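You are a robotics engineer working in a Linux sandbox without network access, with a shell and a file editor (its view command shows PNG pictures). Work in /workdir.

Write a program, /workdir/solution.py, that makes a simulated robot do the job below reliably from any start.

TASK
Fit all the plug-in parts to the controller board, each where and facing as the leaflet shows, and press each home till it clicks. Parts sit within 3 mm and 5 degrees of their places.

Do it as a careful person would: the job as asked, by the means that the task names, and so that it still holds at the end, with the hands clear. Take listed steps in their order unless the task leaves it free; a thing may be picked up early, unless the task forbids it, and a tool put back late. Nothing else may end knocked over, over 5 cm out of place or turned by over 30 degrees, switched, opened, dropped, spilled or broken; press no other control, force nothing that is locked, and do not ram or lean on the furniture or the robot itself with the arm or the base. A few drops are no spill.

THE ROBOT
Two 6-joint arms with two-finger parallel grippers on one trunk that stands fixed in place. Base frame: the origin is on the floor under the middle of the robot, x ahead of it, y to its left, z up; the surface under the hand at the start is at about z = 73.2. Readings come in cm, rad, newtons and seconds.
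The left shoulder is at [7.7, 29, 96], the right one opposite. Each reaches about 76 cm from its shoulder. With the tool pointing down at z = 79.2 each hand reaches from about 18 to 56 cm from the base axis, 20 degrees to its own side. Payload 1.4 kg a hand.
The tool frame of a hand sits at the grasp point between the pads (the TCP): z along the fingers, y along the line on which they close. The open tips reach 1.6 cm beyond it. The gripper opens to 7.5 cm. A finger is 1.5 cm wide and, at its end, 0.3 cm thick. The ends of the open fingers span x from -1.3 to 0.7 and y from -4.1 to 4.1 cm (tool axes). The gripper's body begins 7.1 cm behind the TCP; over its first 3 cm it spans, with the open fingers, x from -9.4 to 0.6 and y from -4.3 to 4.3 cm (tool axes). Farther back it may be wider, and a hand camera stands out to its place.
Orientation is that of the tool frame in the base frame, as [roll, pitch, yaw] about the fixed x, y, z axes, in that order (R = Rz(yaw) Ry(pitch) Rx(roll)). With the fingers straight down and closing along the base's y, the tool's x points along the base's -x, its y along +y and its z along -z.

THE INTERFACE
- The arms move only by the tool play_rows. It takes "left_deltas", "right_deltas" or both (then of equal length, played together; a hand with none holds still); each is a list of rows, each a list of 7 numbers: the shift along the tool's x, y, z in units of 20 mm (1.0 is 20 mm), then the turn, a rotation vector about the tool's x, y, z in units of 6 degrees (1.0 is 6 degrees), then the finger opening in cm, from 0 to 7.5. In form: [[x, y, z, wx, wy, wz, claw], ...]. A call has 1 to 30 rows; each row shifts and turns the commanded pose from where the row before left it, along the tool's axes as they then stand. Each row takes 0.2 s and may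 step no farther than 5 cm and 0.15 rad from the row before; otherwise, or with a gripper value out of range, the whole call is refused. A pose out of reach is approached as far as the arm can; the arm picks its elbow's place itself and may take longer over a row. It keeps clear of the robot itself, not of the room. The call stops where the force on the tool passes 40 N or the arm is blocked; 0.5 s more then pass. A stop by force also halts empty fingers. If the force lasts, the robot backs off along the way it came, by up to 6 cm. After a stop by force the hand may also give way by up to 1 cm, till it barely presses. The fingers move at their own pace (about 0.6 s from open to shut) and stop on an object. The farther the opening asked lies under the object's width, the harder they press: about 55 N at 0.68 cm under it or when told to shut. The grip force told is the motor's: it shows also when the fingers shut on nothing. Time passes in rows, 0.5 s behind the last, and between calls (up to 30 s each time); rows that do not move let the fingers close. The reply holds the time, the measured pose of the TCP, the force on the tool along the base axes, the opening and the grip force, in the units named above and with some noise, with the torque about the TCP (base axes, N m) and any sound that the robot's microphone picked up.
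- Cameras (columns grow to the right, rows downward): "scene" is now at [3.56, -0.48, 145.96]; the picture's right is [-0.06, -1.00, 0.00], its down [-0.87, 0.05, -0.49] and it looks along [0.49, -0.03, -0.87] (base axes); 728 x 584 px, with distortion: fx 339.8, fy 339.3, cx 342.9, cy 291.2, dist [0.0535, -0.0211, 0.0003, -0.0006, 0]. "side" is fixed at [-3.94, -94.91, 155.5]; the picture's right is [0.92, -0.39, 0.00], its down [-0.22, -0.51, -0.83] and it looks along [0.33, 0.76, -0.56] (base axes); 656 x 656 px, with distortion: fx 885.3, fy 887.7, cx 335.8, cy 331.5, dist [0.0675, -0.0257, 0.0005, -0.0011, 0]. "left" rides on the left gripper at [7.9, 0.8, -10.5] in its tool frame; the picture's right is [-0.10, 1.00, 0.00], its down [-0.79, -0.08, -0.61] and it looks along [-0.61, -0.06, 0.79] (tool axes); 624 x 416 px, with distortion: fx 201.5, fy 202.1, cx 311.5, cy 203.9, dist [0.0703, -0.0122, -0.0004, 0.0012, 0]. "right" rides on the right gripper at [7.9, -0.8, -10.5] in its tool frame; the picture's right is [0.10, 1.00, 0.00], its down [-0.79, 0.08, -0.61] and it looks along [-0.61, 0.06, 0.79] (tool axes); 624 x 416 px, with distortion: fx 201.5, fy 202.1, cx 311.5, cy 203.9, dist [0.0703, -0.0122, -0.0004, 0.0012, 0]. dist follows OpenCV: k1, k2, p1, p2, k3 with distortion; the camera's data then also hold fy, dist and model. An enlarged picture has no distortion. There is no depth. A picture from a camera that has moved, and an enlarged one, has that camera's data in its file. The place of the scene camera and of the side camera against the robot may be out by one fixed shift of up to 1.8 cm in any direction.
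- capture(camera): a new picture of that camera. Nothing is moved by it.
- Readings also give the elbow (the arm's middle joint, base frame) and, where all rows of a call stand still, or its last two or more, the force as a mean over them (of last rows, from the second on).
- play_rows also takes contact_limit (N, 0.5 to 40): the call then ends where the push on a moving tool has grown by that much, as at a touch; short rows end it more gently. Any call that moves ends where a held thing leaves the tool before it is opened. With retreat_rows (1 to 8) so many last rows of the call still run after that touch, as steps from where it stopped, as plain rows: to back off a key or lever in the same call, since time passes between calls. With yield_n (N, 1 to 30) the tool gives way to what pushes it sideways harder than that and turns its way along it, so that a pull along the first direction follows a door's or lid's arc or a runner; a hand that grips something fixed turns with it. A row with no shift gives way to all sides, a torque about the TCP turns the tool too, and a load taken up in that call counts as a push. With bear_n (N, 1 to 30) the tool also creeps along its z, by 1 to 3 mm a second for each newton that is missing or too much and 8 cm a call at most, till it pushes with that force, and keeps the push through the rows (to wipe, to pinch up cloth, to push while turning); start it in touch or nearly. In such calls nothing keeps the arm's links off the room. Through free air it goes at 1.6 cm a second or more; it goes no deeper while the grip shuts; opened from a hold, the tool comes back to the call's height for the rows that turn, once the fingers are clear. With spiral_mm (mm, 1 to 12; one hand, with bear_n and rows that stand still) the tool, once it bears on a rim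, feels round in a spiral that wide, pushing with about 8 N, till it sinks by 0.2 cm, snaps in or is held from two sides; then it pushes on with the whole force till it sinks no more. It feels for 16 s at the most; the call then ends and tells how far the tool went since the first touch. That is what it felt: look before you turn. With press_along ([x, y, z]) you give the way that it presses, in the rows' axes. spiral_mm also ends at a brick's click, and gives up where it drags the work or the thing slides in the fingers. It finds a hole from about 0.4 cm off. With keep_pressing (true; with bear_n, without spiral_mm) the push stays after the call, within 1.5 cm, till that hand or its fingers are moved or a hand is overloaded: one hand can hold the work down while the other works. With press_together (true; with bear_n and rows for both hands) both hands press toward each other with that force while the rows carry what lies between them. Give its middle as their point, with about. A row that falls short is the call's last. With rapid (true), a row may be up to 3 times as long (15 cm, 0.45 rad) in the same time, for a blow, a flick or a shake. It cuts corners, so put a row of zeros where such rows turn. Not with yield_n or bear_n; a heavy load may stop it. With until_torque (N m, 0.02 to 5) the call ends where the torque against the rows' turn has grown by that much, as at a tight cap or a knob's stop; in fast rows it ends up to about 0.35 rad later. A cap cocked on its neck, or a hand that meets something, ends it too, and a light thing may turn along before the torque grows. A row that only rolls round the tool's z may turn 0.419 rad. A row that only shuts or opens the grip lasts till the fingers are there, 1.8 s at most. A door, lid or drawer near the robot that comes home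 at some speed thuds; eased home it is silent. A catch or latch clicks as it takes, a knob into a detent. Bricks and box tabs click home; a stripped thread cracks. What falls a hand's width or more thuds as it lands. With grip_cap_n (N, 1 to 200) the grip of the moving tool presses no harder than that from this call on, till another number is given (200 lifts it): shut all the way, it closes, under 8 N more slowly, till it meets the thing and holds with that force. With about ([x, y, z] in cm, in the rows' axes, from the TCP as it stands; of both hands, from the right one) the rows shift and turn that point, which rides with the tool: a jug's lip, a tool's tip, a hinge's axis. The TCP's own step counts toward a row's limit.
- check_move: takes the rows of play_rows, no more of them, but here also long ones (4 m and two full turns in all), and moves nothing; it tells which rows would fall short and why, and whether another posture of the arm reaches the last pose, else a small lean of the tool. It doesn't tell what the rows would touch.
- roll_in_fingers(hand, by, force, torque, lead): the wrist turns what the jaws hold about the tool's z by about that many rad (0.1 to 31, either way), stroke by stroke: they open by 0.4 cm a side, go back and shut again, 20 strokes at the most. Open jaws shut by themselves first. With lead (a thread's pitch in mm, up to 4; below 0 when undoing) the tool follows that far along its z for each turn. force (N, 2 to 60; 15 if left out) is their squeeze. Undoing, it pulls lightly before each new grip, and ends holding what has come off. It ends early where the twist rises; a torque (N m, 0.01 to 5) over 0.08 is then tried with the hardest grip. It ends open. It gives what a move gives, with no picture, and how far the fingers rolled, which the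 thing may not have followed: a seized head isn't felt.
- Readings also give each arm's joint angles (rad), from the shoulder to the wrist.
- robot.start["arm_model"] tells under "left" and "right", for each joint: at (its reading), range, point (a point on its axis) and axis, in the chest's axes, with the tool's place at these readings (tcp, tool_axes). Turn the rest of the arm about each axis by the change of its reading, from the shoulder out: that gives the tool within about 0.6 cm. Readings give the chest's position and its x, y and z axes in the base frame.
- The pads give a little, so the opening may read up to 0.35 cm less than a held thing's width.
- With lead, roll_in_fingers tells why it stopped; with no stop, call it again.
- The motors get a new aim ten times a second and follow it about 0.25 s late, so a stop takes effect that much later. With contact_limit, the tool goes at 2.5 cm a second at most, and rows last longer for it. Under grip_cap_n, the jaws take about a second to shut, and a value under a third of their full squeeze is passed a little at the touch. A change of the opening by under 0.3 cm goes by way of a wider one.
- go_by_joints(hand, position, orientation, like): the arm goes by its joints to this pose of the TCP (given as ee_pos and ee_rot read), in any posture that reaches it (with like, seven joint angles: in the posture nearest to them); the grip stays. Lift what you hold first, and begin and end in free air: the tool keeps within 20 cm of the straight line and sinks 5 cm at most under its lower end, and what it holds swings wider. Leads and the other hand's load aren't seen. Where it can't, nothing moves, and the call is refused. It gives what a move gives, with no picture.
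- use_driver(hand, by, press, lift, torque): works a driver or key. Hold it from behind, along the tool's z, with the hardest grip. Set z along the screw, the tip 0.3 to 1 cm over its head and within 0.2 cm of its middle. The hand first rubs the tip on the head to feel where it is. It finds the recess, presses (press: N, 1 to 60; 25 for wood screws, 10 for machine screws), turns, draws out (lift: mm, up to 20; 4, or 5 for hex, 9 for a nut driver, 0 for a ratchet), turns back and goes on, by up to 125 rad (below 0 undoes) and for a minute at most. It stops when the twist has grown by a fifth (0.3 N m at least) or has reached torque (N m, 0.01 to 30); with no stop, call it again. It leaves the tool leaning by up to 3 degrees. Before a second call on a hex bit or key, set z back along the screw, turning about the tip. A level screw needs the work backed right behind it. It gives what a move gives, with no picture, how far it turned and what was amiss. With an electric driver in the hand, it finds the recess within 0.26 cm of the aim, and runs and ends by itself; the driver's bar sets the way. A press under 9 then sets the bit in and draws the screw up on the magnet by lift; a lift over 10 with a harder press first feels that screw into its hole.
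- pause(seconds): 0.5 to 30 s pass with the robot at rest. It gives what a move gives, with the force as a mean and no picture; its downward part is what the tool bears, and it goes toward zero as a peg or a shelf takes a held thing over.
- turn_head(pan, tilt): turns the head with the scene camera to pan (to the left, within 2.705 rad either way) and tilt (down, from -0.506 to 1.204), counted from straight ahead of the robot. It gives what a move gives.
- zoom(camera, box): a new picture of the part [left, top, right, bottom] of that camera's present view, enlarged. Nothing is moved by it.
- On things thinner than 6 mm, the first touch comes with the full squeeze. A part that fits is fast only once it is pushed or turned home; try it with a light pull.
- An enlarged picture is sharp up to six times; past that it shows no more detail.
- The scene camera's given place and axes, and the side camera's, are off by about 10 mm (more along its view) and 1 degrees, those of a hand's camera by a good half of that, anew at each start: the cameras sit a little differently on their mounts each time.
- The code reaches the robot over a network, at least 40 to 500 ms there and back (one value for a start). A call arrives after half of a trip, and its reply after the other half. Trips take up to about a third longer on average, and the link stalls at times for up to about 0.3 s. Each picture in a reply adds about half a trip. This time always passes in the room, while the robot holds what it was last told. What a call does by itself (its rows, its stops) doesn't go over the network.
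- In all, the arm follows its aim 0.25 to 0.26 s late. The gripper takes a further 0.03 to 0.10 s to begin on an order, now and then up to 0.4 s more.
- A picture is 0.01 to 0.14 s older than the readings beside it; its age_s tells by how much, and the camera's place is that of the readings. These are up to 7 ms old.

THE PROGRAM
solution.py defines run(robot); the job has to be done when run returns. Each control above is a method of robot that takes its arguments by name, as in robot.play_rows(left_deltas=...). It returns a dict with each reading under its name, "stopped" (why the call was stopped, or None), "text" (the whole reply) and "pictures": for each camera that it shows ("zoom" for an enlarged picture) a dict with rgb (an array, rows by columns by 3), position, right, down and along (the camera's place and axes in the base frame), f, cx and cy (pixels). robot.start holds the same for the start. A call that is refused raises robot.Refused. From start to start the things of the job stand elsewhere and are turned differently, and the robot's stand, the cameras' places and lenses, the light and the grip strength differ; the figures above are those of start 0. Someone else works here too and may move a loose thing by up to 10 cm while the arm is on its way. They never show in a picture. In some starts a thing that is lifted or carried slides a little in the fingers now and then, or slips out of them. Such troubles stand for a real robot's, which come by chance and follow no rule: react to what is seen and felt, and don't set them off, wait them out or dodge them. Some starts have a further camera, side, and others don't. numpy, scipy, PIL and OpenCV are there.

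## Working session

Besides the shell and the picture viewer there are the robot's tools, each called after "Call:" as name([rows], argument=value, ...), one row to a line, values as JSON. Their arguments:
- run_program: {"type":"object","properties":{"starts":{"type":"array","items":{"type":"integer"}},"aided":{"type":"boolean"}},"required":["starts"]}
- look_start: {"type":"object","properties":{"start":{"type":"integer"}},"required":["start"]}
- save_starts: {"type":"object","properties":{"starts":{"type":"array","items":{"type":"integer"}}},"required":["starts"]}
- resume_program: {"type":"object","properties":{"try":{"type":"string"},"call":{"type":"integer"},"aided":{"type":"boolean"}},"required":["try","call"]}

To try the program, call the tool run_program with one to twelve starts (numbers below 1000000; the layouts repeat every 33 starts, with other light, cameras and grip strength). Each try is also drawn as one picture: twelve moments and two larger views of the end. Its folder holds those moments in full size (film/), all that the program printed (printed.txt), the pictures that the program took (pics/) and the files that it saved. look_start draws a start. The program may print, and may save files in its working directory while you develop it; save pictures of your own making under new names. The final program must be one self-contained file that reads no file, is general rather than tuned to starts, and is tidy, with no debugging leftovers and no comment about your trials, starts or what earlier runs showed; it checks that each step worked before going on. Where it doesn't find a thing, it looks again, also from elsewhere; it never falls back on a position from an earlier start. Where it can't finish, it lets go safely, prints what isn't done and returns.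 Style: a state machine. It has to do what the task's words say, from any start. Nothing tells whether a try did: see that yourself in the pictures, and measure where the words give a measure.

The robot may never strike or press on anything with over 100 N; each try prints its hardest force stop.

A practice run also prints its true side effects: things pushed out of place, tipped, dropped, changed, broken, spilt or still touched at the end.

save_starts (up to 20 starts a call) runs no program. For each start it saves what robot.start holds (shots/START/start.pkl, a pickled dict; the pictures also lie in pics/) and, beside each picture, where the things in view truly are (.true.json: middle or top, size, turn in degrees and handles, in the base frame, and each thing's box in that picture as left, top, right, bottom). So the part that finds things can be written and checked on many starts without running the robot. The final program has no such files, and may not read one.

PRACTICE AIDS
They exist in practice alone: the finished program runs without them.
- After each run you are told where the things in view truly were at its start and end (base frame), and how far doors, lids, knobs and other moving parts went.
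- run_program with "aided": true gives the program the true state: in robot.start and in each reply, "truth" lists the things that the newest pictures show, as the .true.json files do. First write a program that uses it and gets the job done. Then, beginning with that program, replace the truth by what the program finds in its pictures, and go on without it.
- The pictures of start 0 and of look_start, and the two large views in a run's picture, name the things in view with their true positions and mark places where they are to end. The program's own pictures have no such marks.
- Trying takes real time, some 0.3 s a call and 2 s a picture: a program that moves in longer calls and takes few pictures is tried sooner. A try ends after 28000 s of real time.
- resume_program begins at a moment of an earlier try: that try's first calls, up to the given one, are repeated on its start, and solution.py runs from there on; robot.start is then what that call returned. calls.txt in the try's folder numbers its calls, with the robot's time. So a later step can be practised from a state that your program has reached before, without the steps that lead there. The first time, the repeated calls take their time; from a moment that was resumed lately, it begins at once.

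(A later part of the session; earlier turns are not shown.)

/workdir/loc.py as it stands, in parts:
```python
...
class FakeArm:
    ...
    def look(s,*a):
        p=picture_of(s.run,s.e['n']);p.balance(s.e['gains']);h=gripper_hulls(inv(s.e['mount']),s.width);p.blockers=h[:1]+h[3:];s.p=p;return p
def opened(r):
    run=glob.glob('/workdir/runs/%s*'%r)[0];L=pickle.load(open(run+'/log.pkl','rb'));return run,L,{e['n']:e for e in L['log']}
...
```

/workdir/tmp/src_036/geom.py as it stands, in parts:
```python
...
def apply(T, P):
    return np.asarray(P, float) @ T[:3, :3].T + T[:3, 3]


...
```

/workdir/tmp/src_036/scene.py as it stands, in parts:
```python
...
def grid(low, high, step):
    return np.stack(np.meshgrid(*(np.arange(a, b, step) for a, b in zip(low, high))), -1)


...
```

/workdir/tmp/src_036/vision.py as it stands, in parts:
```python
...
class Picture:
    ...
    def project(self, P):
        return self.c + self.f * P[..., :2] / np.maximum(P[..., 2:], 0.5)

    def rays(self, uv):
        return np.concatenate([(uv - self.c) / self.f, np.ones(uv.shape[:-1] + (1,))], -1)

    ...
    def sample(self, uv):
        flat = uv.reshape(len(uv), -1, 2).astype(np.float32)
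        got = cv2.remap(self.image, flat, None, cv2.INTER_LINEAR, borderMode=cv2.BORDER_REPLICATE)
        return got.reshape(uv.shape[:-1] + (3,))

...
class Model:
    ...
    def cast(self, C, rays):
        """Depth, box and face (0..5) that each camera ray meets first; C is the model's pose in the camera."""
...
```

View /workdir/tmp/m.jpg

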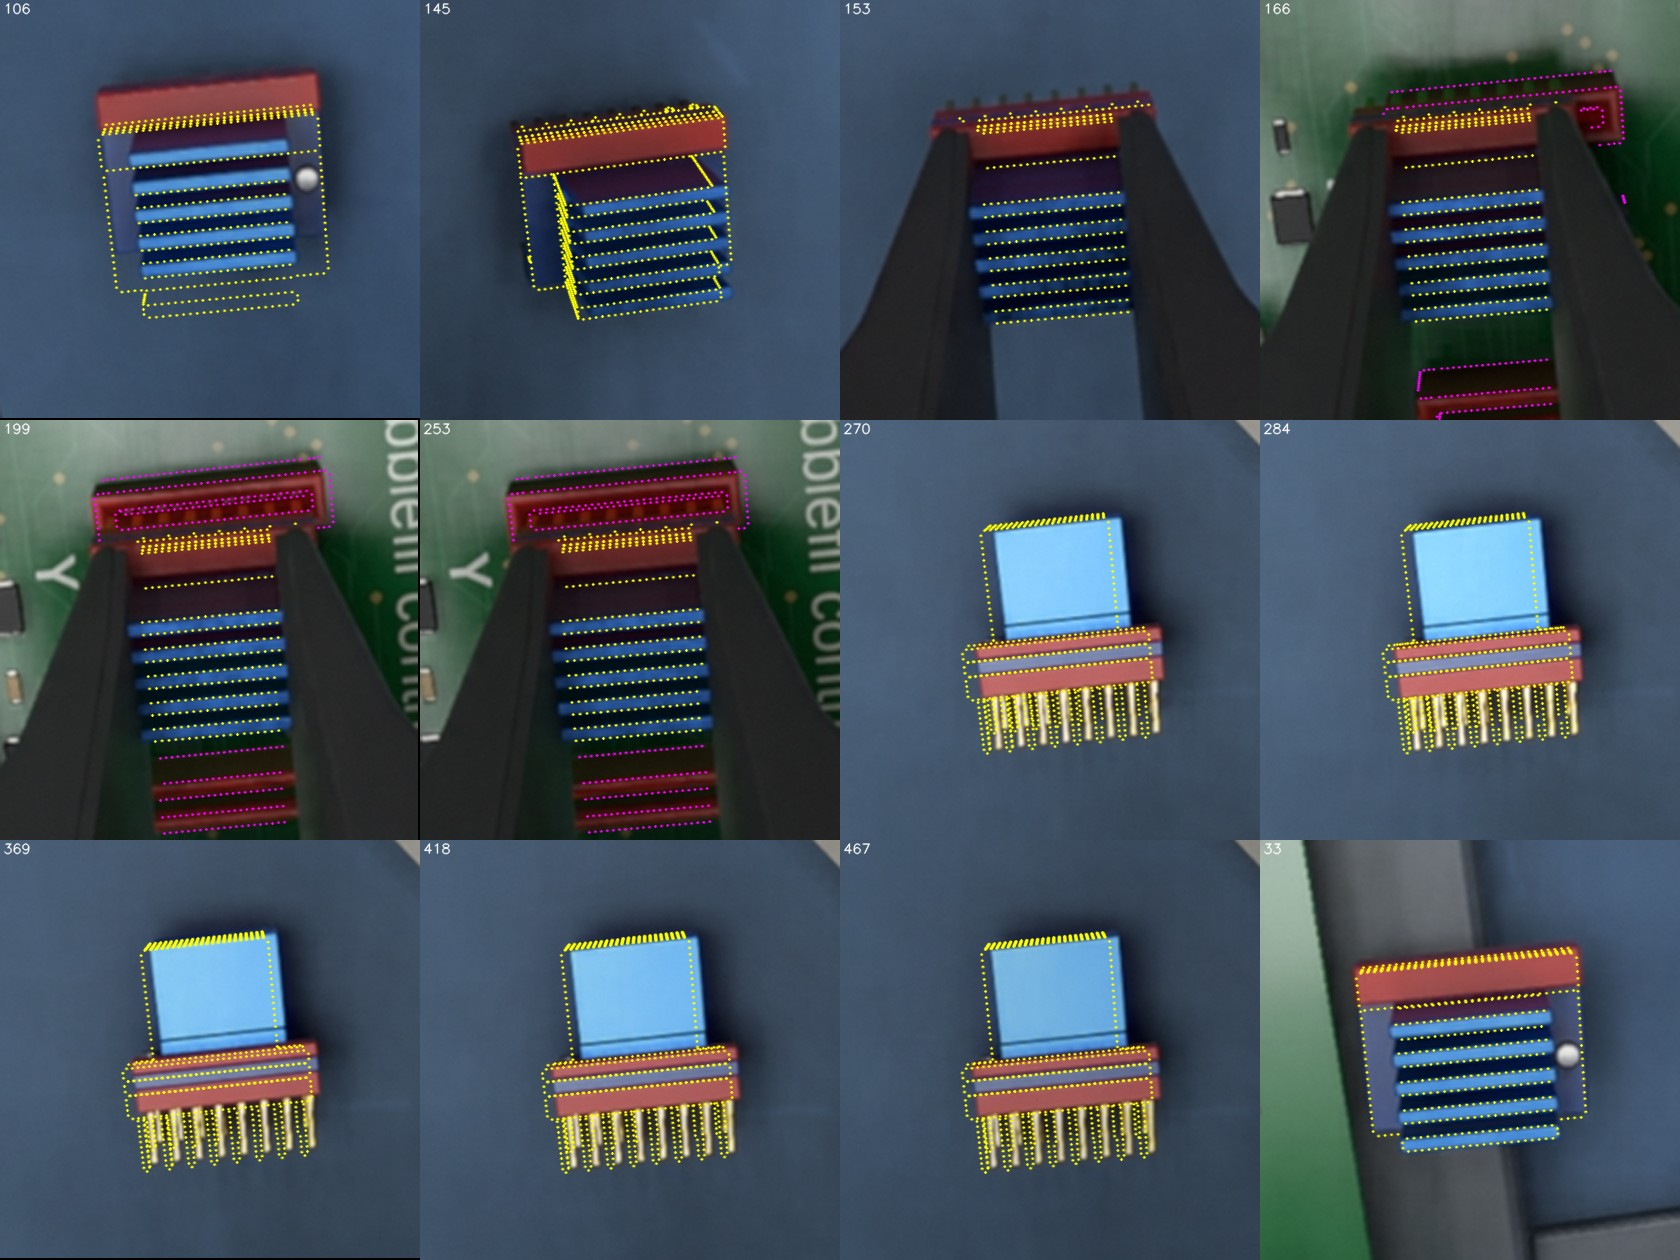

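```bash
cd /workdir; cat loc.py; python loc.py 036_start68 106 145 270 369 33; cat src/things.py | sed -n 1,140p
```

```text
"""loc.py run n...: replays locate on logged pictures"""
import sys;sys.path.insert(0,'/workdir/src')
from devlib import *
import finder,moves
from job import *
np.set_printoptions(precision=2)
def picture_of(run,n):
    F=sorted((f for f in glob.glob(run+'/pics/*.png') if not os.path.basename(f).startswith('000')),key=lambda f:int(os.path.basename(f).split('_')[0]))
    ns=[int(c[0]) for c in (l.split()[:4] for l in open(run+'/calls.txt')) if len(c)>1 and any(w.startswith(('zoom','capture')) for w in c[1:])]
    return load(F[ns.index(n)])
class FakeArm:
    def __init__(s,run,e): s.e=e;s.run=run;s.width=e['width']
    def camera(s): return s.e['camera']
    def camera_on_tool(s): return s.e['mount']
    @property
    def tool(s): return s.e['camera']@inv(s.e['mount'])
    def look(s,*a):
        p=picture_of(s.run,s.e['n']);p.balance(s.e['gains']);h=gripper_hulls(inv(s.e['mount']),s.width);p.blockers=h[:1]+h[3:];s.p=p;return p
def opened(r):
    run=glob.glob('/workdir/runs/%s*'%r)[0];L=pickle.load(open(run+'/log.pkl','rb'));return run,L,{e['n']:e for e in L['log']}
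def others_of(e):
    out=[]
    for k,T in e['others']: q=Part(KINDS[k]);q.T=T;out.append(q)
    return out
if __name__=='__main__':
    run,L,log=opened(sys.argv[1]);ims=[]
    pol=Search.polish
    def polish(s,T,firm):
        r=pol(s,T,firm);e=pose_error(r.T,part.T,part.model.centre)
        if not firm: print('   a %.2f e %.2f s %.2f'%(r.areas,r.edges,r.score),np.degrees(e[:3]).round(),e[3:])
        return r
    Search.polish=polish
    for n in map(int,sys.argv[2:]):
        e=log[n];part=Part(KINDS[e['kind']]);part.T=e['T'];arm=FakeArm(run,e)
        T=locate(arm,part,L['bench'],others_of(e));print(n,e['kind'],'%.2f'%part.score,None if T is None else pose_error(T,part.T,part.model.centre))
        ims.append(overlay([(part.model,inv(e['camera'])@(part.T if T is None else T))],arm.p,size=330,pad=40))
    montage(ims,4,labels=sys.argv[2:])
   a 0.03 e 0.47 s 0.50 [1. 2. 0.] [-0.24 -0.06 -0.17]
   a -0.02 e 0.40 s 0.38 [  -0.    2. -180.] [-0.25 -0.06 -0.2 ]
   a 0.17 e 0.54 s 0.71 [ 1. -2.  0.] [-0.26 -0.06 -0.25]
   a 0.02 e 0.27 s 0.30 [162.  53.  24.] [-0.24 -0.09 -0.01]
   a 0.01 e 0.20 s 0.22 [  1.  -3. 162.] [ 0.    0.01 -0.  ]
   a -0.02 e 0.14 s 0.12 [ -7.   5. -95.] [-0.25 -0.05 -0.05]
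   a -0.01 e 0.17 s 0.16 [ 1.  4. 98.] [-0.14 -0.13 -0.03]
   a 0.17 e 0.56 s 0.73 [ 1. -2.  0.] [-0.27 -0.07 -0.25]
   a 0.17 e 0.54 s 0.70 [ 1. -2.  0.] [-0.26 -0.06 -0.25]
   a 0.02 e 0.27 s 0.29 [163.  53.  24.] [-0.24 -0.09 -0.02]
   a 0.02 e 0.21 s 0.23 [  0.  -3. 162.] [ 0.01  0.01 -0.02]
   a -0.02 e 0.17 s 0.15 [ 1.  7. 89.] [-0.2  -0.09  0.04]
   a -0.03 e 0.29 s 0.26 [ 11.  -9. -90.] [-0.48 -0.11  0.17]
   a 0.17 e 0.56 s 0.73 [ 1. -2.  0.] [-0.26 -0.06 -0.26]
   a -0.05 e 0.26 s 0.21 [-53. -98.  64.] [ 0.39 -0.22 -0.17]
   a -0.05 e 0.22 s 0.17 [100. -49. -66.] [ 0.29  0.12 -0.17]
   a -0.06 e 0.20 s 0.15 [ -29. -109.   96.] [ 0.47 -0.02 -0.05]
   a -0.13 e 0.19 s 0.06 [  31. -100.   -0.] [ 0.69  0.23 -0.3 ]
   a 0.01 e 0.18 s 0.19 [  5. -10. -75.] [-0.18 -0.16  0.17]
   a -0.12 e 0.22 s 0.10 [ -56. -105.   61.] [ 0.71 -0.12 -0.15]
106 blue driver 0.66 None
   a 0.45 e 0.53 s 0.98 [-2.  8.  1.] [ 0.17 -0.03 -0.27]
   a 0.03 e 0.41 s 0.44 [  29.   16. -176.] [ 0.01  0.05 -0.02]
   a 0.44 e 0.62 s 1.06 [-5. 13. -1.] [ 0.17  0.01 -0.3 ]
   a 0.30 e 0.45 s 0.75 [-25.  -3. 178.] [ 0.48 -0.26 -0.37]
   a 0.43 e 0.53 s 0.97 [-9. 10. -1.] [ 0.27 -0.06 -0.38]
   a 0.23 e 0.26 s 0.49 [-117.  117.  -50.] [ 0.13 -0.1   0.05]
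   a 0.12 e 0.21 s 0.33 [  6.  17. -94.] [ 0.15 -0.35 -0.28]
   a 0.44 e 0.62 s 1.06 [-5. 13. -1.] [ 0.17  0.01 -0.3 ]
   a 0.44 e 0.62 s 1.06 [-5. 13. -1.] [ 0.16  0.01 -0.27]
   a 0.28 e 0.48 s 0.76 [-21.  -8. 178.] [ 0.37 -0.2  -0.23]
   a 0.41 e 0.46 s 0.87 [-11.  14.  -5.] [ 0.25 -0.02 -0.38]
   a 0.23 e 0.34 s 0.58 [-119.  119.  -52.] [ 0.18 -0.07  0.02]
   a 0.12 e 0.21 s 0.33 [  6.  13. -93.] [ 0.12 -0.32 -0.26]
   a 0.44 e 0.62 s 1.06 [-5. 13. -1.] [ 0.17  0.01 -0.29]
   a 0.09 e 0.17 s 0.26 [ 39. -70. -36.] [ 0.69 -0.27 -0.47]
   a 0.25 e 0.22 s 0.47 [ -4.   0. -30.] [ 0.24 -0.2   0.05]
   a 0.07 e 0.17 s 0.25 [-90. -46. 105.] [ 0.43 -0.34 -0.11]
   a 0.12 e 0.46 s 0.59 [ 107.   89. -107.] [ 0.94 -0.1  -0.37]
   a 0.30 e 0.41 s 0.70 [  32.    8. -176.] [ 0.53 -0.31 -0.46]
   a 0.30 e 0.41 s 0.71 [  32.    8. -176.] [ 0.57 -0.32 -0.57]
145 blue driver 1.02 [-0.04  0.14  0.02  0.17 -0.03 -0.27]
   a -0.18 e 0.46 s 0.29 [-4. -0.  1.] [ 0.08 -0.16 -0.13]
   a -0.21 e 0.38 s 0.18 [112. 140. -14.] [ 0.11 -0.15 -0.15]
   a -0.09 e 0.19 s 0.10 [-63. -62.  11.] [ 0.37 -0.07  0.22]
   a -0.09 e 0.19 s 0.10 [ 62.  65. -29.] [ 0.33 -0.17  0.24]
   a -0.13 e 0.27 s 0.14 [-122. -127.   35.] [ 0.24 -0.15 -0.04]
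   a -0.15 e 0.35 s 0.20 [ 4. -3. -0.] [ 0.34 -0.21 -0.08]
   a -0.15 e 0.13 s -0.02 [  11. -100.  -63.] [0.4  0.06 0.4 ]
   a -0.16 e 0.36 s 0.20 [ 4. -4. -1.] [ 0.35 -0.21 -0.06]
   a -0.09 e 0.17 s 0.08 [-64. -60.  16.] [ 0.3  -0.11  0.23]
   a -0.09 e 0.20 s 0.11 [-61. -64.  17.] [ 0.2  -0.3   0.18]
   a -0.10 e 0.21 s 0.11 [ 59.  69. -25.] [ 0.32 -0.25  0.19]
   a -0.08 e 0.18 s 0.10 [ 60.  66. -25.] [ 0.32 -0.18  0.22]
   a -0.15 e 0.16 s 0.01 [  12. -101.  -64.] [0.39 0.06 0.41]
   a -0.10 e 0.24 s 0.15 [-62. -61.  13.] [ 0.28 -0.17  0.29]
   a 0.00 e 0.00 s 0.00 [ 78.  48. -52.] [-8.13  3.87  0.21]
   a -0.01 e 0.21 s 0.20 [-83.  32.  47.] [-7.54  3.97  0.53]
   a -0.00 e 0.00 s -0.00 [  8.  99. -86.] [-7.73  3.83  0.4 ]
   a -0.00 e 0.00 s -0.00 [ 62.  64. -29.] [-8.    3.75  0.21]
   a -0.02 e 0.16 s 0.14 [-40.  87.  79.] [-7.69  4.04  0.21]
   a -0.02 e 0.36 s 0.34 [-89.  16.  47.] [-7.87  3.75  0.4 ]
270 blue driver 0.33 None
   a -0.15 e 0.56 s 0.41 [-3.  2. -0.] [ 0.07 -0.08 -0.1 ]
   a -0.18 e 0.47 s 0.29 [114. 138. -17.] [ 0.06 -0.08 -0.18]
   a -0.09 e 0.28 s 0.19 [-66. -61.  17.] [ 0.36 -0.11  0.2 ]
   a -0.07 e 0.20 s 0.14 [ 54.  67. -20.] [ 0.39 -0.28  0.2 ]
   a -0.10 e 0.25 s 0.16 [125. 125. -32.] [ 0.25 -0.16 -0.16]
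   a -0.12 e 0.25 s 0.12 [-0.  0. -9.] [ 0.3  -0.04 -0.01]
   a -0.15 e 0.13 s -0.02 [ 12. -95. -68.] [0.44 0.13 0.41]
   a -0.09 e 0.28 s 0.19 [-67. -61.  17.] [ 0.36 -0.1   0.24]
   a -0.09 e 0.28 s 0.19 [-67. -61.  17.] [ 0.36 -0.11  0.23]
   a -0.07 e 0.20 s 0.14 [ 54.  67. -20.] [ 0.39 -0.27  0.2 ]
   a -0.08 e 0.24 s 0.16 [-60. -65.  17.] [ 0.22 -0.21  0.16]
   a -0.10 e 0.22 s 0.12 [ 50.  77. -20.] [0.15 0.08 0.22]
   a -0.11 e 0.27 s 0.16 [-1. -0. -9.] [ 0.3  -0.03  0.01]
   a -0.12 e 0.27 s 0.16 [-0. -1. -8.] [ 0.3  -0.02  0.06]
   a -0.00 e 0.00 s -0.00 [ 71.  56. -43.] [-8.14  3.66  0.21]
   a -0.02 e 0.40 s 0.38 [-90.  24.  43.] [-7.82  3.72  0.39]
   a -0.00 e 0.00 s -0.00 [  8.  99. -86.] [-7.85  3.71  0.39]
   a -0.01 e 0.00 s -0.01 [-71.  80. 102.] [-8.01  3.9   0.2 ]
   a -0.00 e 0.00 s -0.00 [ -78.   92. -109.] [-7.92  3.89  0.36]
   a -0.02 e 0.36 s 0.34 [-87.  22.  39.] [-7.86  3.68  0.39]
369 blue driver 0.45 None
   a 0.20 e 0.55 s 0.76 [-1. -2. -0.] [-0.4  -0.16  0.41]
   a -0.01 e 0.39 s 0.38 [  1.   0. 180.] [-0.38 -0.16  0.39]
   a 0.21 e 0.56 s 0.77 [-0. -2. -0.] [-0.42 -0.15  0.6 ]
   a 0.22 e 0.58 s 0.79 [-0. -0. -0.] [-0.43 -0.16  0.47]
   a 0.07 e 0.16 s 0.23 [-175.    4.  -22.] [-0.18 -0.12  0.74]
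   a 0.05 e 0.31 s 0.36 [178.  -8.  23.] [-0.01 -0.18  0.08]
   a 0.06 e 0.46 s 0.52 [   3.    0. -180.] [-0.06 -0.19  0.31]
   a 0.21 e 0.56 s 0.77 [-0. -2. -0.] [-0.42 -0.15  0.58]
   a 0.21 e 0.55 s 0.76 [-0. -2. -0.] [-0.4  -0.16  0.43]
   a 0.17 e 0.60 s 0.77 [-4. -9. -0.] [-0.53 -0.16  1.2 ]
   a 0.08 e 0.33 s 0.41 [178.  -9.  16.] [-0.22 -0.17  0.13]
   a 0.04 e 0.26 s 0.30 [-75. -66. -68.] [-0.24 -0.61 -0.17]
   a 0.08 e 0.24 s 0.32 [-177.    6.  -17.] [-0.36 -0.1   0.88]
   a 0.21 e 0.56 s 0.77 [-0. -2. -0.] [-0.42 -0.15  0.58]
   a -0.04 e 0.21 s 0.17 [ 72. -90. -68.] [ 0.11 -0.31  0.61]
   a -0.04 e 0.24 s 0.20 [ 85. -70. -59.] [ 0.23 -0.11 -0.22]
   a -0.03 e 0.21 s 0.18 [-92. -69.  55.] [ 0.35 -0.26 -0.2 ]
   a 0.00 e 0.21 s 0.21 [ -12. -107.   -6.] [ 0.5  -0.4  -0.47]
   a -0.04 e 0.17 s 0.13 [  7. -96.   7.] [ 0.25 -0.31 -0.38]
   a -0.04 e 0.23 s 0.19 [ 84. -71. -59.] [ 0.22 -0.12 -0.23]
33 blue driver 0.80 [-0.01 -0.03 -0.   -0.4  -0.16  0.41]
from vision import *

# ---------------------------------------------------------------- the board and its parts
# Axes of the board and of a fitted part: x to the right, y to the back, z up.
# The board's origin is the middle of its top; a part's is the middle of its pins' ends.

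BOARD_HEIGHT = 2.06
DRIVER_PLACES = (-4.5, -1.5, 1.5, 4.5)
LIGHT_GRIP, FULL_GRIP = 15, 200


def box(x, y, width, depth, z0, z1, material, weight=1.0):
    return x - width / 2, x + width / 2, y - depth / 2, y + depth / 2, z0, z1, material, weight


def socket(x, y, width, depth, height, slot_width, slot_depth, material):
    wall_x, wall_y = (width - slot_width) / 2, (depth - slot_depth) / 2
    return ([box(x, y + s * (depth - wall_y) / 2, width, wall_y, 0, height, material) for s in (-1, 1)] +
            [box(x + s * (width - wall_x) / 2, y, wall_x, slot_depth, 0, height, material) for s in (-1, 1)])


def board_model():
    boxes = [box(0, 0, 18.0, 12.28, -0.16, 0, "pcb"), box(0, -0.25, 20.9, 14.8, -BOARD_HEIGHT, -1.26, "steel", 0)]
    for s in (-1, 1):
        boxes += [box(11.6 * s, -0.25, 2.3, 2.4, -BOARD_HEIGHT, -1.7, "steel", 0),
                  box(11.75 * s, -0.25, 0.9, 0.9, -1.7, -1.35, "silver", 0), box(7.0 * s, 3.62, 1.41, 1.41, 0, 1.16, "white")]
        boxes += socket(-5.0, -0.374 + 0.888 * s, 5.07, 0.548, 0.79, 4.77, 0.17, "white")
    for x, colour in zip(DRIVER_PLACES, ("blue", "blue", "blue", "purple")):
        for s, material in ((-1, "red"), (1, colour)):
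            boxes += socket(x + 0.638 * s, 3.62, 0.544, 2.256, 0.785, 0.19, 1.89, material)
    boxes.append(box(0.8, -0.27, 1.72, 2.3, 0, 1.06, "white"))
    boxes += socket(5.805, -0.366, 2.8, 0.64, 1.34, 2.53, 0.26, "white")
    for x, width, material in ((-6.6, 2.366, "green"), (-3.41, 1.859, "orange"), (-0.505, 1.343, "grey")):
        boxes += socket(x, -4.576, width, 1.027, 1.064, width - 0.342, 0.685, material)
    for x in (3.0, 6.407):
        boxes += socket(x, -4.566, 1.865, 0.526, 0.86, 1.55, 0.21, "white") + [box(x, -4.566, 0.3, 0.21, 0, 0.86, "white")]
    return Model(boxes)


def driver_model(colour):
    boxes = [box(0, 0, 1.515, 2.03, 0.86, 1.015, colour), (-0.7575, -0.425, -1.015, 1.015, 1.015, 1.15, "red"),
             box(0.15, 0, 1.1, 1.38, 1.015, 1.34, colour)]
    boxes += [box(0.15 + 0.2465 * i, 0, 0.114, 1.38, 1.34, 2.32, colour) for i in range(-2, 3)]
    for s, material in ((-1, "red"), (1, "black")):
        boxes.append(box(0.635 * s, 0, 0.25, 2.03, 0.61, 0.86, material))
        boxes += [box(0.635 * s, 0.254 * (i - 3.5), 0.064, 0.064, 0, 0.61, "gold", 0.4) for i in range(8)]
    return Model(boxes)


def processor_model():
    boxes = [box(0, 0, 5.1, 2.11, 0.87, 1.03, "blue"), (-2.01, 0.78, -0.83, 0.83, 1.03, 1.79, "silver"),
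             (1.12, 2.44, -0.8, 0.8, 1.03, 1.22, "white")]
    for s in (-1, 1):
        boxes.append(box(0, 0.889 * s, 4.85, 0.25, 0.62, 0.87, "black"))
        boxes += [box(0.254 * (i - 9), 0.889 * s, 0.064, 0.064, 0, 0.62, "gold", 0.3) for i in range(19)]
    return Model(boxes)


def relay_model():
    return Model([box(0, 0, 1.53, 2.25, 0.92, 3.4, "yellow"), box(0, 0.735, 1.35, 0.543, 3.3, 3.404, "black"),
                  box(0, -0.63, 0.5, 0.08, 0, 0.92, "gold", 0.5)] +
                 [box(0.407 * s, 0.59, 0.08, 0.467, 0, 0.92, "gold", 0.5) for s in (-1, 1)])


def card_model():
    return Model([box(0, 0, 2.4, 0.206, 0, 3.2, "black"), (-1.045, 1.045, -0.107, 0, 1.35, 3.09, "white")])


def plug_model(poles, colour):
    boxes = [box(0, 0, 0.5 * poles + 0.09, 1.48, 0.79, 2.05, colour), box(0, 0.14, 0.5 * poles - 0.06, 0.61, 0, 0.79, colour)]
    for x in 0.5 * (np.arange(poles) - (poles - 1) / 2):
        boxes += [box(x, 0.332, 0.345, 0.52, 2.0, 2.054, "black"), box(x, -0.74, 0.3, 0.04, 1.43, 1.72, "silver", 0.1)]
    return Model(boxes)


def fuse_model(colour):
    return Model([box(0, 0, 1.87, 0.39, 0.68, 1.8, colour), box(0, 0, 1.9, 0.48, 1.8, 1.93, colour)] +
                 [box(0.48 * s, 0, 0.51, 0.065, 0, 0.68, "silver") for s in (-1, 1)])


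def bridge_model():
    boxes = [box(0, 0, 15.4, 4.35, 2.77, 3.12, "orange")]
    for s in (-1, 1):
        boxes += [box(7.0 * s, 0, 1.3, 2.15, 0.92, 2.77, "orange"), box(7.0 * s, 0, 0.5, 0.5, 0, 0.92, "orange", 0.3),
                  box(2.61 * s, 0, 3.93, 3.93, 3.12, 4.08, "black")]
    return Model(boxes)


def resting_turns(model):
    """The turns that lay a model on each side on which it can lie."""
    volumes = (model.hi - model.lo).prod(1)
    middle = volumes @ (model.lo + model.hi) / 2 / volumes.sum()
    planes = ConvexHull(model.corners).equations
    gaps = -(planes[:, :3] @ middle + planes[:, 3])
    downs = [np.array([0.0, 0.0, -1.0])]
    for k in np.argsort(gaps):
        down = planes[k, :3]
        if (gaps[k] * planes[:, :3] @ down - gaps).max() < 1e-6 and max(down @ d for d in downs) < 0.98:
            downs.append(down)
    return [tool_frame(-down, np.eye(3)[1 if abs(down[1]) < 0.7 else 2]).T for down in downs]


class Kind:
    """A kind of part: its shape, how deep it goes into its socket and where it may be gripped.

    A grip is a box (x0, x1, y0, y1, z0, z1) and the axes along which the fingers may close on it.
    give is about how far it sinks into its socket under a light push."""

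    def __init__(self, name, model, depth, grips, reversible=False, give=0.07):
        self.name, self.model, self.depth, self.grips = name, model, depth, grips
        self.reversible, self.give = reversible, give
        areas = np.sort(model.hi - model.lo, axis=1)[:, 1:].prod(1)
        shares = np.bincount(model.material, areas) / areas.sum()
        self.colour = shares.argmax()
        self.shares = {m: share for m, share in enumerate(shares) if share > 0.07}
        self.drab = np.ptp(COLOURS[self.colour]) < 20
        self.rests = resting_turns(model)
        self.feet = model.corners[model.corners[:, 2] < 0.01]
        self.stands = np.ptp(self.feet[:, 1]) > 0.55
        self.thin = (model.high - model.low).min() < 0.6

    def squeeze(self, width):
        """The force for a grip of this width: a thin part that is gripped by its edges jumps out of a hard one."""
        return LIGHT_GRIP if self.thin and width > 1 else FULL_GRIP


def driver_kind(colour):
    return Kind(colour + " driver", driver_model(colour), 0.61,
                [((-0.4, 0.7, -0.69, 0.69, 1.15, 2.32), (0, 1)), ((-0.7575, 0.7575, -1.015, 1.015, 0.55, 1.1), (0, 1))])


def plug_kind(poles, colour):
    half = 0.25 * poles + 0.045
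    return Kind(colour + " plug", plug_model(poles, colour), 0.8, [((-half, half, -0.74, 0.74, 0.79, 2.05), (0, 1))])


def fuse_kind(colour):
    return Kind(colour + " fuse", fuse_model(colour), 0.68, [((-0.95, 0.95, -0.24, 0.24, 0.68, 1.93), (0, 1))], True)
```

```bash
cd /workdir; cat src/vision.py
```

```text
from geom import *

# ---------------------------------------------------------------- box models and their fit to pictures

# Material: colour (RGB) of an upper face in ordinary light, darkest and brightest share of it that is to be expected.
MATERIALS = {
    "blue": ((32, 66, 142), 0.3, 1.6), "purple": ((82, 44, 130), 0.3, 1.6),
    "red": ((190, 50, 46), 0.28, 1.4), "yellow": ((214, 175, 45), 0.3, 1.35),
    "orange": ((222, 123, 50), 0.3, 1.35), "green": ((60, 148, 80), 0.26, 1.5),
    "grey": ((146, 149, 159), 0.3, 1.4), "white": ((205, 205, 206), 0.3, 1.4),
    "black": ((44, 44, 48), 0.2, 1.9), "gold": ((105, 90, 48), 0.25, 2.0),
    "silver": ((160, 160, 164), 0.3, 1.7), "pcb": ((42, 110, 65), 0.35, 1.6),
    "steel": ((84, 92, 103), 0.35, 1.6), "pink": ((189, 137, 151), 0.35, 1.3),
}
MATERIAL_INDEX = {name: i for i, name in enumerate(MATERIALS)}
COLOURS = np.array([m[0] for m in MATERIALS.values()], np.float32)
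SHADES = np.array([m[1:] for m in MATERIALS.values()], np.float32)
GREY = np.full(3, 1 / 3, np.float32)
CORNERS = np.array([(i, j, k) for i in (0, 1) for j in (0, 1) for k in (0, 1)], float)


def tint_misfit(rgb, colour, shade, sheen=0.38):
    """How far colours are from what a colour can look like in shade or with some sheen; 1 is doubtful."""
    level, own_level = rgb @ GREY, colour @ GREY + 1e-3
    tint, own_tint = rgb - level[..., None], colour - own_level[..., None]
    plain = level / own_level
    by_tint = dot(tint, own_tint) / (dot(own_tint, own_tint) + 1e-3)
    rest = tint - np.clip(by_tint, (1 - sheen) * plain, 1.2 * plain)[..., None] * own_tint
    off_level = np.log((plain + 0.02) / np.clip(plain + 0.02, shade[..., 0], shade[..., 1])) / 0.25
    return np.sqrt(dot(rest, rest) / (0.13 * level + 5.0) ** 2 + off_level ** 2)


def colour_misfit(rgb, material):
    return tint_misfit(rgb, COLOURS[material], SHADES[material])


class Picture:
    """An undistorted picture with its camera's told pose T."""

    def __init__(self, rgb, f, cx, cy, T):
        self.rgb, self.f, self.c, self.T = rgb, f, np.array([cx, cy], float), T
        self.size = np.array(rgb.shape[1::-1])
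        self.blockers = []
        self.balance(1.0)

    def balance(self, gains):
        self.image = cv2.GaussianBlur(self.rgb * np.float32(gains), (0, 0), 0.7)
        self.backdrop = None

    @classmethod
    def of(cls, p):
        axes = Rotation.from_matrix(np.column_stack([p["right"], p["down"], p["along"]])).as_matrix()
        return cls(np.ascontiguousarray(p["rgb"]), p["f"], p["cx"], p["cy"], pose(axes, p["position"]))

    def project(self, P):
        return self.c + self.f * P[..., :2] / np.maximum(P[..., 2:], 0.5)

    def rays(self, uv):
        return np.concatenate([(uv - self.c) / self.f, np.ones(uv.shape[:-1] + (1,))], -1)

    def inside(self, uv, margin=0.0):
        return np.all((uv >= margin) & (uv <= self.size - 1 - margin), axis=-1)

    def sample(self, uv):
        flat = uv.reshape(len(uv), -1, 2).astype(np.float32)
        got = cv2.remap(self.image, flat, None, cv2.INTER_LINEAR, borderMode=cv2.BORDER_REPLICATE)
        return got.reshape(uv.shape[:-1] + (3,))

    def hidden(self, P):
        """Which points (camera frame) lie behind one of the blockers."""
        out = np.zeros(len(P), bool)
        for blocker, C in self.blockers:
            out |= blocker.depths(C, P / P[:, 2:]) < P[:, 2] - 0.06
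        return out


class Model:
    """A rigid thing of boxes: (x0, x1, y0, y1, z0, z1, material[, weight of its edges])."""

    def __init__(self, boxes):
        self.boxes = boxes
        spans = np.array([b[:6] for b in boxes], float).reshape(-1, 3, 2)
        self.lo, self.hi = spans.min(2), spans.max(2)
        self.material = np.array([MATERIAL_INDEX[b[6]] for b in boxes])
        self.weight = np.array([b[7] if len(b) > 7 else 1.0 for b in boxes])
        self.low, self.high = self.lo.min(0), self.hi.max(0)
        self.centre = (self.low + self.high) / 2
        self.radius = np.linalg.norm(self.high - self.low) / 2
        self.corners = (self.lo[:, None] + CORNERS * (self.hi - self.lo)[:, None]).reshape(-1, 3)
        self.outline = self.low + CORNERS * (self.high - self.low)
        self.sampled = {}

    def cast(self, C, rays):
        """Depth, box and face (0..5) that each camera ray meets first; C is the model's pose in the camera."""
        if len(rays) > 8000:
            return tuple(map(np.concatenate, zip(self.cast(C, rays[:8000]), self.cast(C, rays[8000:]))))
        origin = inv(C)[:3, 3].astype(np.float32)
        d = (rays @ C[:3, :3]).astype(np.float32)
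        step = 1 / np.where(np.abs(d) < 1e-7, np.float32(1e-7), d)
        lo, hi = self.lo.astype(np.float32) - origin, self.hi.astype(np.float32) - origin
        near, far, entries = None, None, []
        for k in range(3):
            a, b = step[:, k, None] * lo[:, k], step[:, k, None] * hi[:, k]
            entries.append(np.minimum(a, b))
            near = entries[k] if k == 0 else np.maximum(near, entries[k])
            far = np.maximum(a, b) if k == 0 else np.minimum(far, np.maximum(a, b))
        near = np.where((near < far) & (near > 0), near, np.inf)
        box = near.argmin(1)
        rows = np.arange(len(d))
        depth = near[rows, box]
        axis = np.argmax([e[rows, box] for e in entries], axis=0)
        return depth, np.where(np.isfinite(depth), box, -1), 2 * axis + (d[rows, axis] < 0)

    def depths(self, C, rays):
        return self.cast(C, rays)[0]

    def edge_points(self, spacing):
        """Points along all box edges: box, place in the box (0..1 each way) and the edge's axis."""
        key = round(2 * math.log2(spacing))
        if key not in self.sampled:
            box, place, axis = [], [], []
            for i in np.flatnonzero(self.weight > 0):
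                for a in range(3):
                    n = int((self.hi[i, a] - self.lo[i, a]) / 2 ** (key / 2) + 0.3)
                    if n:
                        p = np.repeat(CORNERS[CORNERS[:, a] == 0], n, axis=0)
                        p[:, a] = np.tile((np.arange(n) + 0.75) / (n + 0.5), 4)
                        box.append(np.full(4 * n, i))
                        place.append(p)
                        axis.append(np.full(4 * n, a))
            self.sampled[key] = tuple(np.concatenate(x) for x in (box, place, axis))
        return self.sampled[key]

    def points(self, box, place):
        return self.lo[box] + place * (self.hi[box] - self.lo[box])


class Edges:
    """The points of a model's edges that a picture should show, with the materials on their two sides."""

    def __init__(self, model, picture, C, pixels=5.0):
        distance = max(apply(C, model.centre)[2], 5.0)
        box, place, axis = model.edge_points(pixels * distance / picture.f)
        P = model.points(box, place)
        eye = inv(C)[:3, 3]
        facing = np.where(place == 0, eye < P, np.where(place == 1, eye > P, False)).any(1)
        Q = apply(C, P)
        keep = facing & (Q[:, 2] > 3) & picture.inside(picture.project(Q), 4)
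        keep[keep] = ~picture.hidden(Q[keep])
        box, place, axis, P, Q = box[keep], place[keep], axis[keep], P[keep], Q[keep]
        uv = picture.project(Q)
        normal = edge_normals(picture, C, Q, axis)
        (da, ba, fa), (db, bb, fb) = (model.cast(C, picture.rays(uv + s * normal * 0.0015 * picture.f / distance))
                                      for s in (-1, 1))
        ma, mb = np.where(ba >= 0, model.material[ba], -1), np.where(bb >= 0, model.material[bb], -1)
        seen = np.abs(np.minimum(da, db) - Q[:, 2]) < 0.025
        seen &= (ma != mb) | (fa != fb)
        seen &= np.abs((C[:3, :3].T[axis] * Q).sum(1)) < 0.97 * np.linalg.norm(Q, axis=1)
        self.box, self.place, self.axis, self.P = box[seen], place[seen], axis[seen], P[seen]
        self.sides = np.column_stack([ma, mb])[seen]
        self.faces = np.column_stack([fa, fb])[seen]
        self.weight = model.weight[self.box] * np.where(ma == mb, 0.5, 1.0)[seen]

    def search(self, picture, C, reach):
        """Where each point's edge lies in the picture: pixels, normals and how clear the find is (0..1)."""
        Q = apply(C, self.P)
        uv, normal = picture.project(Q), edge_normals(picture, C, Q, self.axis)
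        n = int(math.ceil(reach)) + 1
        steps = np.arange(-n - 2, n + 3, dtype=np.float32)
        line = uv[:, None] + steps[:, None] * normal[:, None]
        along = 1.2 * normal[:, None, ::-1] * (1, -1)
        rgb = (picture.sample(line) + picture.sample(line + along) + picture.sample(line - along)) / 3
        slope = np.linalg.norm(rgb[:, 3:-1] - rgb[:, 1:-3], axis=2)
        score = slope / (slope + 0.1 * rgb[:, 2:-2].mean(2) + 8.0)
        for side, colours in enumerate((rgb[:, :-4], rgb[:, 4:])):
            material = self.sides[:, side, None]
            fits = 1 / (1 + (colour_misfit(colours, np.maximum(material, 0)) / 1.5) ** 2)
            score *= np.where(material >= 0, 0.1 + 0.9 * fits, 0.8)
        expected = COLOURS[self.sides[:, 1]] - COLOURS[self.sides[:, 0]]
        known = (self.sides >= 0).all(1) & (self.sides[:, 0] != self.sides[:, 1])
        against = np.einsum("ksc,kc->ks", rgb[:, 3:-1] - rgb[:, 1:-3], expected) < 0
        score = np.where(known[:, None] & against, 0.4 * score, score)[:, 1:-1]
        peak = (slope[:, 1:-1] >= slope[:, :-2]) & (slope[:, 1:-1] > slope[:, 2:])
        offsets = steps[3:-3]
        best = np.argmax(score * peak * np.exp(-0.7 * (offsets / reach) ** 2), axis=1)
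        rows = np.arange(len(uv))
        a, b, c = (slope[rows, best + k] for k in range(3))
        shift = offsets[best] + np.clip(0.5 * (a - c) / np.minimum(a - 2 * b + c, -1e-6), -0.5, 0.5)
        return uv + shift[:, None] * normal, normal, (score * peak)[rows, best]


def edge_normals(picture, C, Q, axis):
    t = picture.project(Q + 0.01 * C[:3, :3].T[axis]) - picture.project(Q)
    t /= np.linalg.norm(t, axis=1, keepdims=True) + 1e-12
    return t[:, ::-1] * (1, -1)


def edge_system(picture, Q, found, normal, pivot):
    """Pixel misses along the normals, and their change with a turn about the pivot and a shift (camera axes)."""
    miss = ((found - picture.project(Q)) * normal).sum(1)
    g = np.column_stack([normal, -(normal * Q[:, :2]).sum(1) / Q[:, 2]]) * (picture.f / Q[:, 2:])
    return miss, np.hstack([np.cross(Q - pivot, g), g])


class Fit:
    """A fitted pose T, its information matrix (turn about the model's centre, shift) and the share of edges met."""

    def __init__(self, T, information, support, count):
        self.T, self.information, self.support, self.count = T, information, support, count


def fit(model, views, T, reaches=(8, 5, 3, 2, 2), prior=None, pixels=5.0):
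    """Fit the pose T of a model to views: (picture, its camera's pose). prior is (pose, information matrix)."""
    views = [(picture, inv(camera)) for picture, camera in views]
    H, support, count, edges, placed = np.zeros((6, 6)), 0.0, 0, None, None
    for reach in reaches:
        if placed is None or angle_between(placed, T) > 0.04 or np.linalg.norm(placed[:3, 3] - T[:3, 3]) > 0.25:
            edges, placed = [Edges(model, picture, V @ T, pixels) for picture, V in views], T
        used = [(picture, V, e, e.search(picture, V @ T, reach)) for (picture, V), e in zip(views, edges) if len(e.P)]
        count = sum(len(e.P) for e in edges)
        if count < 8:
            return Fit(T, np.zeros((6, 6)), 0.0, count)
        for scale in (reach * 0.6, reach * 0.35, reach * 0.25):
            centre = apply(T, model.centre)
            H, b, met, total = np.zeros((6, 6)), np.zeros(6), 0.0, 0.0
            for picture, V, e, (found, normal, clear) in used:
                miss, J = edge_system(picture, apply(V @ T, e.P), found, normal, apply(V, centre))
                J = np.hstack([J[:, :3] @ V[:3, :3], J[:, 3:] @ V[:3, :3]])
                w = e.weight * clear / (1 + (miss / max(scale, 0.6)) ** 2) ** 2
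                H += J.T @ (J * w[:, None]) * 0.5
                b += J.T @ (miss * w) * 0.5
                met += np.sum(e.weight * np.minimum(clear / 0.3, 1) / (1 + (miss / 1.2) ** 4))
                total += e.weight.sum()
            support = met / total
            A = H + np.diag([3.0, 3.0, 3.0, 1.0, 1.0, 1.0])
            if prior is not None:
                A = A + prior[1]
                b = b + prior[1] @ pose_error(prior[0], T, model.centre)
            step = np.linalg.solve(A, b)
            T = shifted(turned(T, step[:3], centre), step[3:])
    return Fit(T, H, support, count)


def pose_error(goal, T, point):
    """The turn about a point of T's own and the shift of that point that take T to the goal."""
    return np.concatenate([rotvec(goal[:3, :3] @ T[:3, :3].T), apply(goal, point) - apply(T, point)])


def information(turn, shift):
    return np.diag(1 / np.concatenate([np.broadcast_to(turn, 3), np.broadcast_to(shift, 3)]) ** 2)


def best_shift(model, picture, C, radius, pixels=5.0):
    """C turned about the camera so that the model's edges meet the picture's best, within radius pixels."""
    e = Edges(model, picture, C, pixels)
    if len(e.P) < 8:
        return C
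    Q = apply(C, e.P)
    uv, normal = picture.project(Q), edge_normals(picture, C, Q, e.axis)
    shrink = 2 if radius > 12 else 1
    lo = np.maximum(uv.min(0) - radius - 6, 0).astype(int)
    hi = np.minimum(uv.max(0) + radius + 7, picture.size).astype(int)
    image = cv2.GaussianBlur(picture.image[lo[1]:hi[1], lo[0]:hi[0]], (0, 0), 0.5 * shrink)[::shrink, ::shrink]
    gx, gy = (cv2.Sobel(image, cv2.CV_32F, 1 - k, k) / 4 for k in (0, 1))
    floor = 0.12 * image.mean(2) + 10
    r = int(radius / shrink)
    pad = r + 3
    maps = []
    for k in range(8):
        g = np.linalg.norm(gx * math.cos(k * math.pi / 8) + gy * math.sin(k * math.pi / 8), axis=2)
        full = np.sqrt((gx ** 2 + gy ** 2).sum(2)) + 1e-3
        maps.append(np.pad(cv2.blur(g / (g + floor) * (g / full) ** 3, (2, 2)), pad))
    likely = {m: np.pad(0.15 + 0.85 / (1 + (colour_misfit(image, m) / 1.5) ** 2), pad)
              for m in np.unique(e.sides[e.sides >= 0])}
    total = np.zeros((2 * r + 1, 2 * r + 1), np.float32)
    direction = np.round(np.arctan2(normal[:, 1], normal[:, 0]) / (math.pi / 8)).astype(int) % 8

    def window(a, p):
        x, y = np.round((p - lo) / shrink).astype(int) + 3
        return a[y:y + 2 * r + 1, x:x + 2 * r + 1]

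    for i in np.linspace(0, len(uv) - 1, min(len(uv), 700)).astype(int):
        s = e.weight[i] * window(maps[direction[i]], uv[i])
        for side, sign in enumerate((-1, 1)):
            if e.sides[i, side] >= 0:
                s = s * window(likely[e.sides[i, side]], uv[i] + 2.5 * sign * normal[i])
        total += s
    y, x = np.unravel_index(np.argmax(total), total.shape)
    middle = uv.mean(0)
    a, b = (unit(picture.rays(p)) for p in (middle, middle + shrink * np.array([x - r, y - r])))
    return turned(C, np.cross(a, b), np.zeros(3))


def find_near(model, picture, C, radius, turns=(0.0,), prior=None, pixels=5.0):
    """The best fit around a roughly known pose C in the camera, tried at several turns about the line of sight."""
    best = None
    for angle in turns:
        centre = apply(C, model.centre)
        start = best_shift(model, picture, turned(C, angle * unit(centre), centre), radius, pixels)
        first = min(12.0, max(3.0, 0.06 * model.radius * picture.f / centre[2]))
        got = fit(model, [(picture, np.eye(4))], start, (first, 0.7 * first, 0.5 * first, 2.5, 2, 2),
                  None if prior is None else (start, prior), pixels)
        if best is None or got.support > best.support:
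            best = got
    return best
```

```bash
cd /workdir; du -sh runs; df -h . | tail -1; cat > tmp/c1.py <<'E'
import sys;sys.path.insert(0,'/workdir')
from loc import *
rows=[]
for r in sorted(glob.glob('/workdir/runs/03[56]_*')):
    try: run,L,log=opened(os.path.basename(r))
    except Exception as ex: continue
    for n,e in log.items():
        if e['kind'] and 'driver' in e['kind'] and (e.get('found') is not None or (e['state']=='approach' and r.endswith('68') and n in(270,369))):
            T=e['found'] if e.get('found') is not None else e['T'];m=KINDS[e['kind']].model;p=FakeArm(run,e).look();C=inv(e['camera'])@T
            c=p.project(apply(C,m.outline));uv=grid(c.min(0),c.max(0),1.0);rays=p.rays(uv).reshape(-1,3);rgb=p.sample(uv).reshape(-1,3)
            d,b,f=m.cast(C,rays);up=T[2,f//2]*(2*(f%2)-1)>0.6
            out=[]
            for name,sel in (('pcb',b==0),('sink',(b>=2)&(b<8))):
                for u in (1,0):
                    mask=cv2.erode((sel&(up==u)).reshape(uv.shape[:2]).astype(np.uint8),np.ones((3,3)))>0
                    out.append(str(np.median(rgb[mask.ravel()],axis=0).astype(int)) if mask.sum()>30 else '-')
            print(r[-11:],n,e['kind'][:4],'tilt %.0f'%np.degrees(np.arccos(np.clip(T[2,2],-1,1))),*out)
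E
python tmp/c1.py | awk 'NR%2==0' | head -70
```

```text
3.2G	runs
/dev/vda        252G  4.8G   77G   6% /
035_start33 252 blue tilt 1 [22 43 84] [ 9 59 45] [ 40  84 151] [ 2 41 55]
035_start33 374 blue tilt 1 [14 40 91] [14 31 69] [ 33  68 127] [ 9 35 89]
035_start34 48 blue tilt 1 [63 79 58] [32 89 55] [ 34  76 142] [11 39 57]
035_start34 109 blue tilt 3 [ 64  74 102] - [ 72 145 253] [ 6 28 71]
035_start34 159 blue tilt 1 [18 38 79] [65 44 82] [ 31  70 137] [28 30 75]
035_start34 189 blue tilt 1 [ 18  48 104] [ 23  49 103] [ 38  77 140] [ 14  45 105]
035_start35 31 blue tilt 2 [ 76  90 140] - [ 57 113 195] [ 16  48 109]
035_start35 85 blue tilt 1 [ 60  72 110] - [ 69 135 226] [ 7 29 75]
035_start35 185 blue tilt 1 [48 61 83] [21 34 73] - [ 21  50 110]
035_start35 228 purp tilt 0 [ 76  49 117] [47 36 82] [ 82  49 132] [39 21 89]
035_start38 72 purp tilt 2 [101  83 130] - [121  72 181] [ 60  36 107]
035_start38 129 blue tilt 1 [16 34 73] [11 25 56] [ 30  60 112] [ 7 26 74]
035_start38 190 blue tilt 1 [ 25  49 102] [20 36 70] [ 24  55 105] [10 34 91]
035_start41 31 purp tilt 1 [52 49 23] [10 60 23] [ 97  57 144] [49 15 39]
035_start41 72 purp tilt 1 [ 7 40 12] [21 56 28] [ 92  65 137] [11 31 21]
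035_start41 139 blue tilt 1 [25 39 76] [10 25 59] [ 56 112 204] [ 5 32 91]
035_start41 192 blue tilt 0 [10 33 77] [10 27 61] [ 44  83 147] [ 8 38 95]
035_start41 221 purp tilt 1 [46 21 74] [38 21 68] [65 36 98] [27 17 71]
035_start42 132 blue tilt 93 [51 46 84] [ 4  7 15] [26 50 90] -
035_start42 314 blue tilt 93 [ 41  62 125] [10 18 39] [ 37  85 160] -
035_start42 415 purp tilt 1 [49 27 79] [40 22 65] [62 36 94] [33 18 77]
035_start44 104 blue tilt 1 [33 49 72] [14 19 43] [ 49  82 137] [11 29 76]
035_start44 197 purp tilt 0 [ 97  51 159] [ 79  49 129] [ 68  39 104] [ 51  32 124]
035_start44 234 purp tilt 1 [ 72  52 108] [26 19 52] [134  84 200] [33 22 93]
035_start47 84 blue tilt 1 [15 32 71] [13 26 54] [ 53 103 184] [ 8 32 85]
035_start47 405 purp tilt 1 [ 67  42 105] - [ 86  49 131] [46 32 81]
036_start51 61 blue tilt 1 [ 37  55 100] [21 35 66] [ 50 100 181] [12 39 94]
036_start51 127 blue tilt 0 [19 34 70] [18 31 66] [ 38  68 122] [15 40 92]
036_start51 170 purp tilt 11 [ 73  50 103] - [151  89 219] [55 21 88]
036_start57 33 blue tilt 1 [24 43 88] [22 36 73] [ 23  51 100] [ 9 31 85]
036_start57 154 blue tilt 0 [ 20  48 107] [17 35 76] [ 34  70 124] [  9  38 100]
036_start57 205 blue tilt 1 [42 55 84] [11 25 55] [ 30  63 122] [ 5 32 89]
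036_start66 56 purp tilt 1 [16 51 23] - [ 91  59 139] [36 36 62]
036_start66 168 blue tilt 4 [102 107 143] [222 221 221] [ 30  62 109] [ 20  59 100]
036_start66 256 blue tilt 2 [31 36 53] [ 5 14 37] [ 61 116 200] [ 4 22 62]
036_start66 305 purp tilt 1 [62 31 99] [58 35 92] [57 32 85] [40 25 86]
036_start67 82 blue tilt 0 [ 5 21 52] [ 5 18 46] [10 28 59] [ 4 25 69]
036_start67 164 blue tilt 1 [18 42 89] [36 31 62] [ 42  87 162] [22 20 64]
036_start68 33 blue tilt 1 [ 90 109 162] - [ 96 176 273] [ 7 33 81]
036_start68 145 blue tilt 6 [32 51 99] - [ 46  96 182] [11 27 66]
036_start68 298 blue tilt 2 [26 45 82] [15 24 56] [ 9 31 75] [ 9 31 85]
036_start68 369 blue tilt 93 [146 120 165] - [155 242 320] -
036_start71 33 blue tilt 3 [171  86  36] [66 46 13] [ 33  68 129] [ 14  45 115]
036_start71 95 blue tilt 0 [17 37 80] [14 30 66] [25 52 97] [ 8 30 78]
036_start71 171 blue tilt 1 [15 33 73] [10 24 56] [ 25  53 102] [ 6 26 73]
036_start74 31 purp tilt 1 [50 77 43] [28 72 34] [100  58 155] [53 16 60]
036_start74 77 purp tilt 3 [14 63 35] - [57 34 89] [25 27 51]
036_start74 134 blue tilt 0 [32 39 68] [22 27 59] [ 52 104 190] [17 29 78]
036_start74 192 blue tilt 1 [25 42 83] [15 37 81] [ 40  74 135] [  9  41 101]
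036_start80 63 purp tilt 0 [39 39 54] [66 33 63] [103  61 156] [59 19 68]
036_start80 118 blue tilt 0 [19 29 55] [11 23 47] [ 35  69 128] [ 5 26 70]
036_start80 182 blue tilt 1 [ 27  51 103] [26 39 73] [ 41  82 149] [16 37 88]
```

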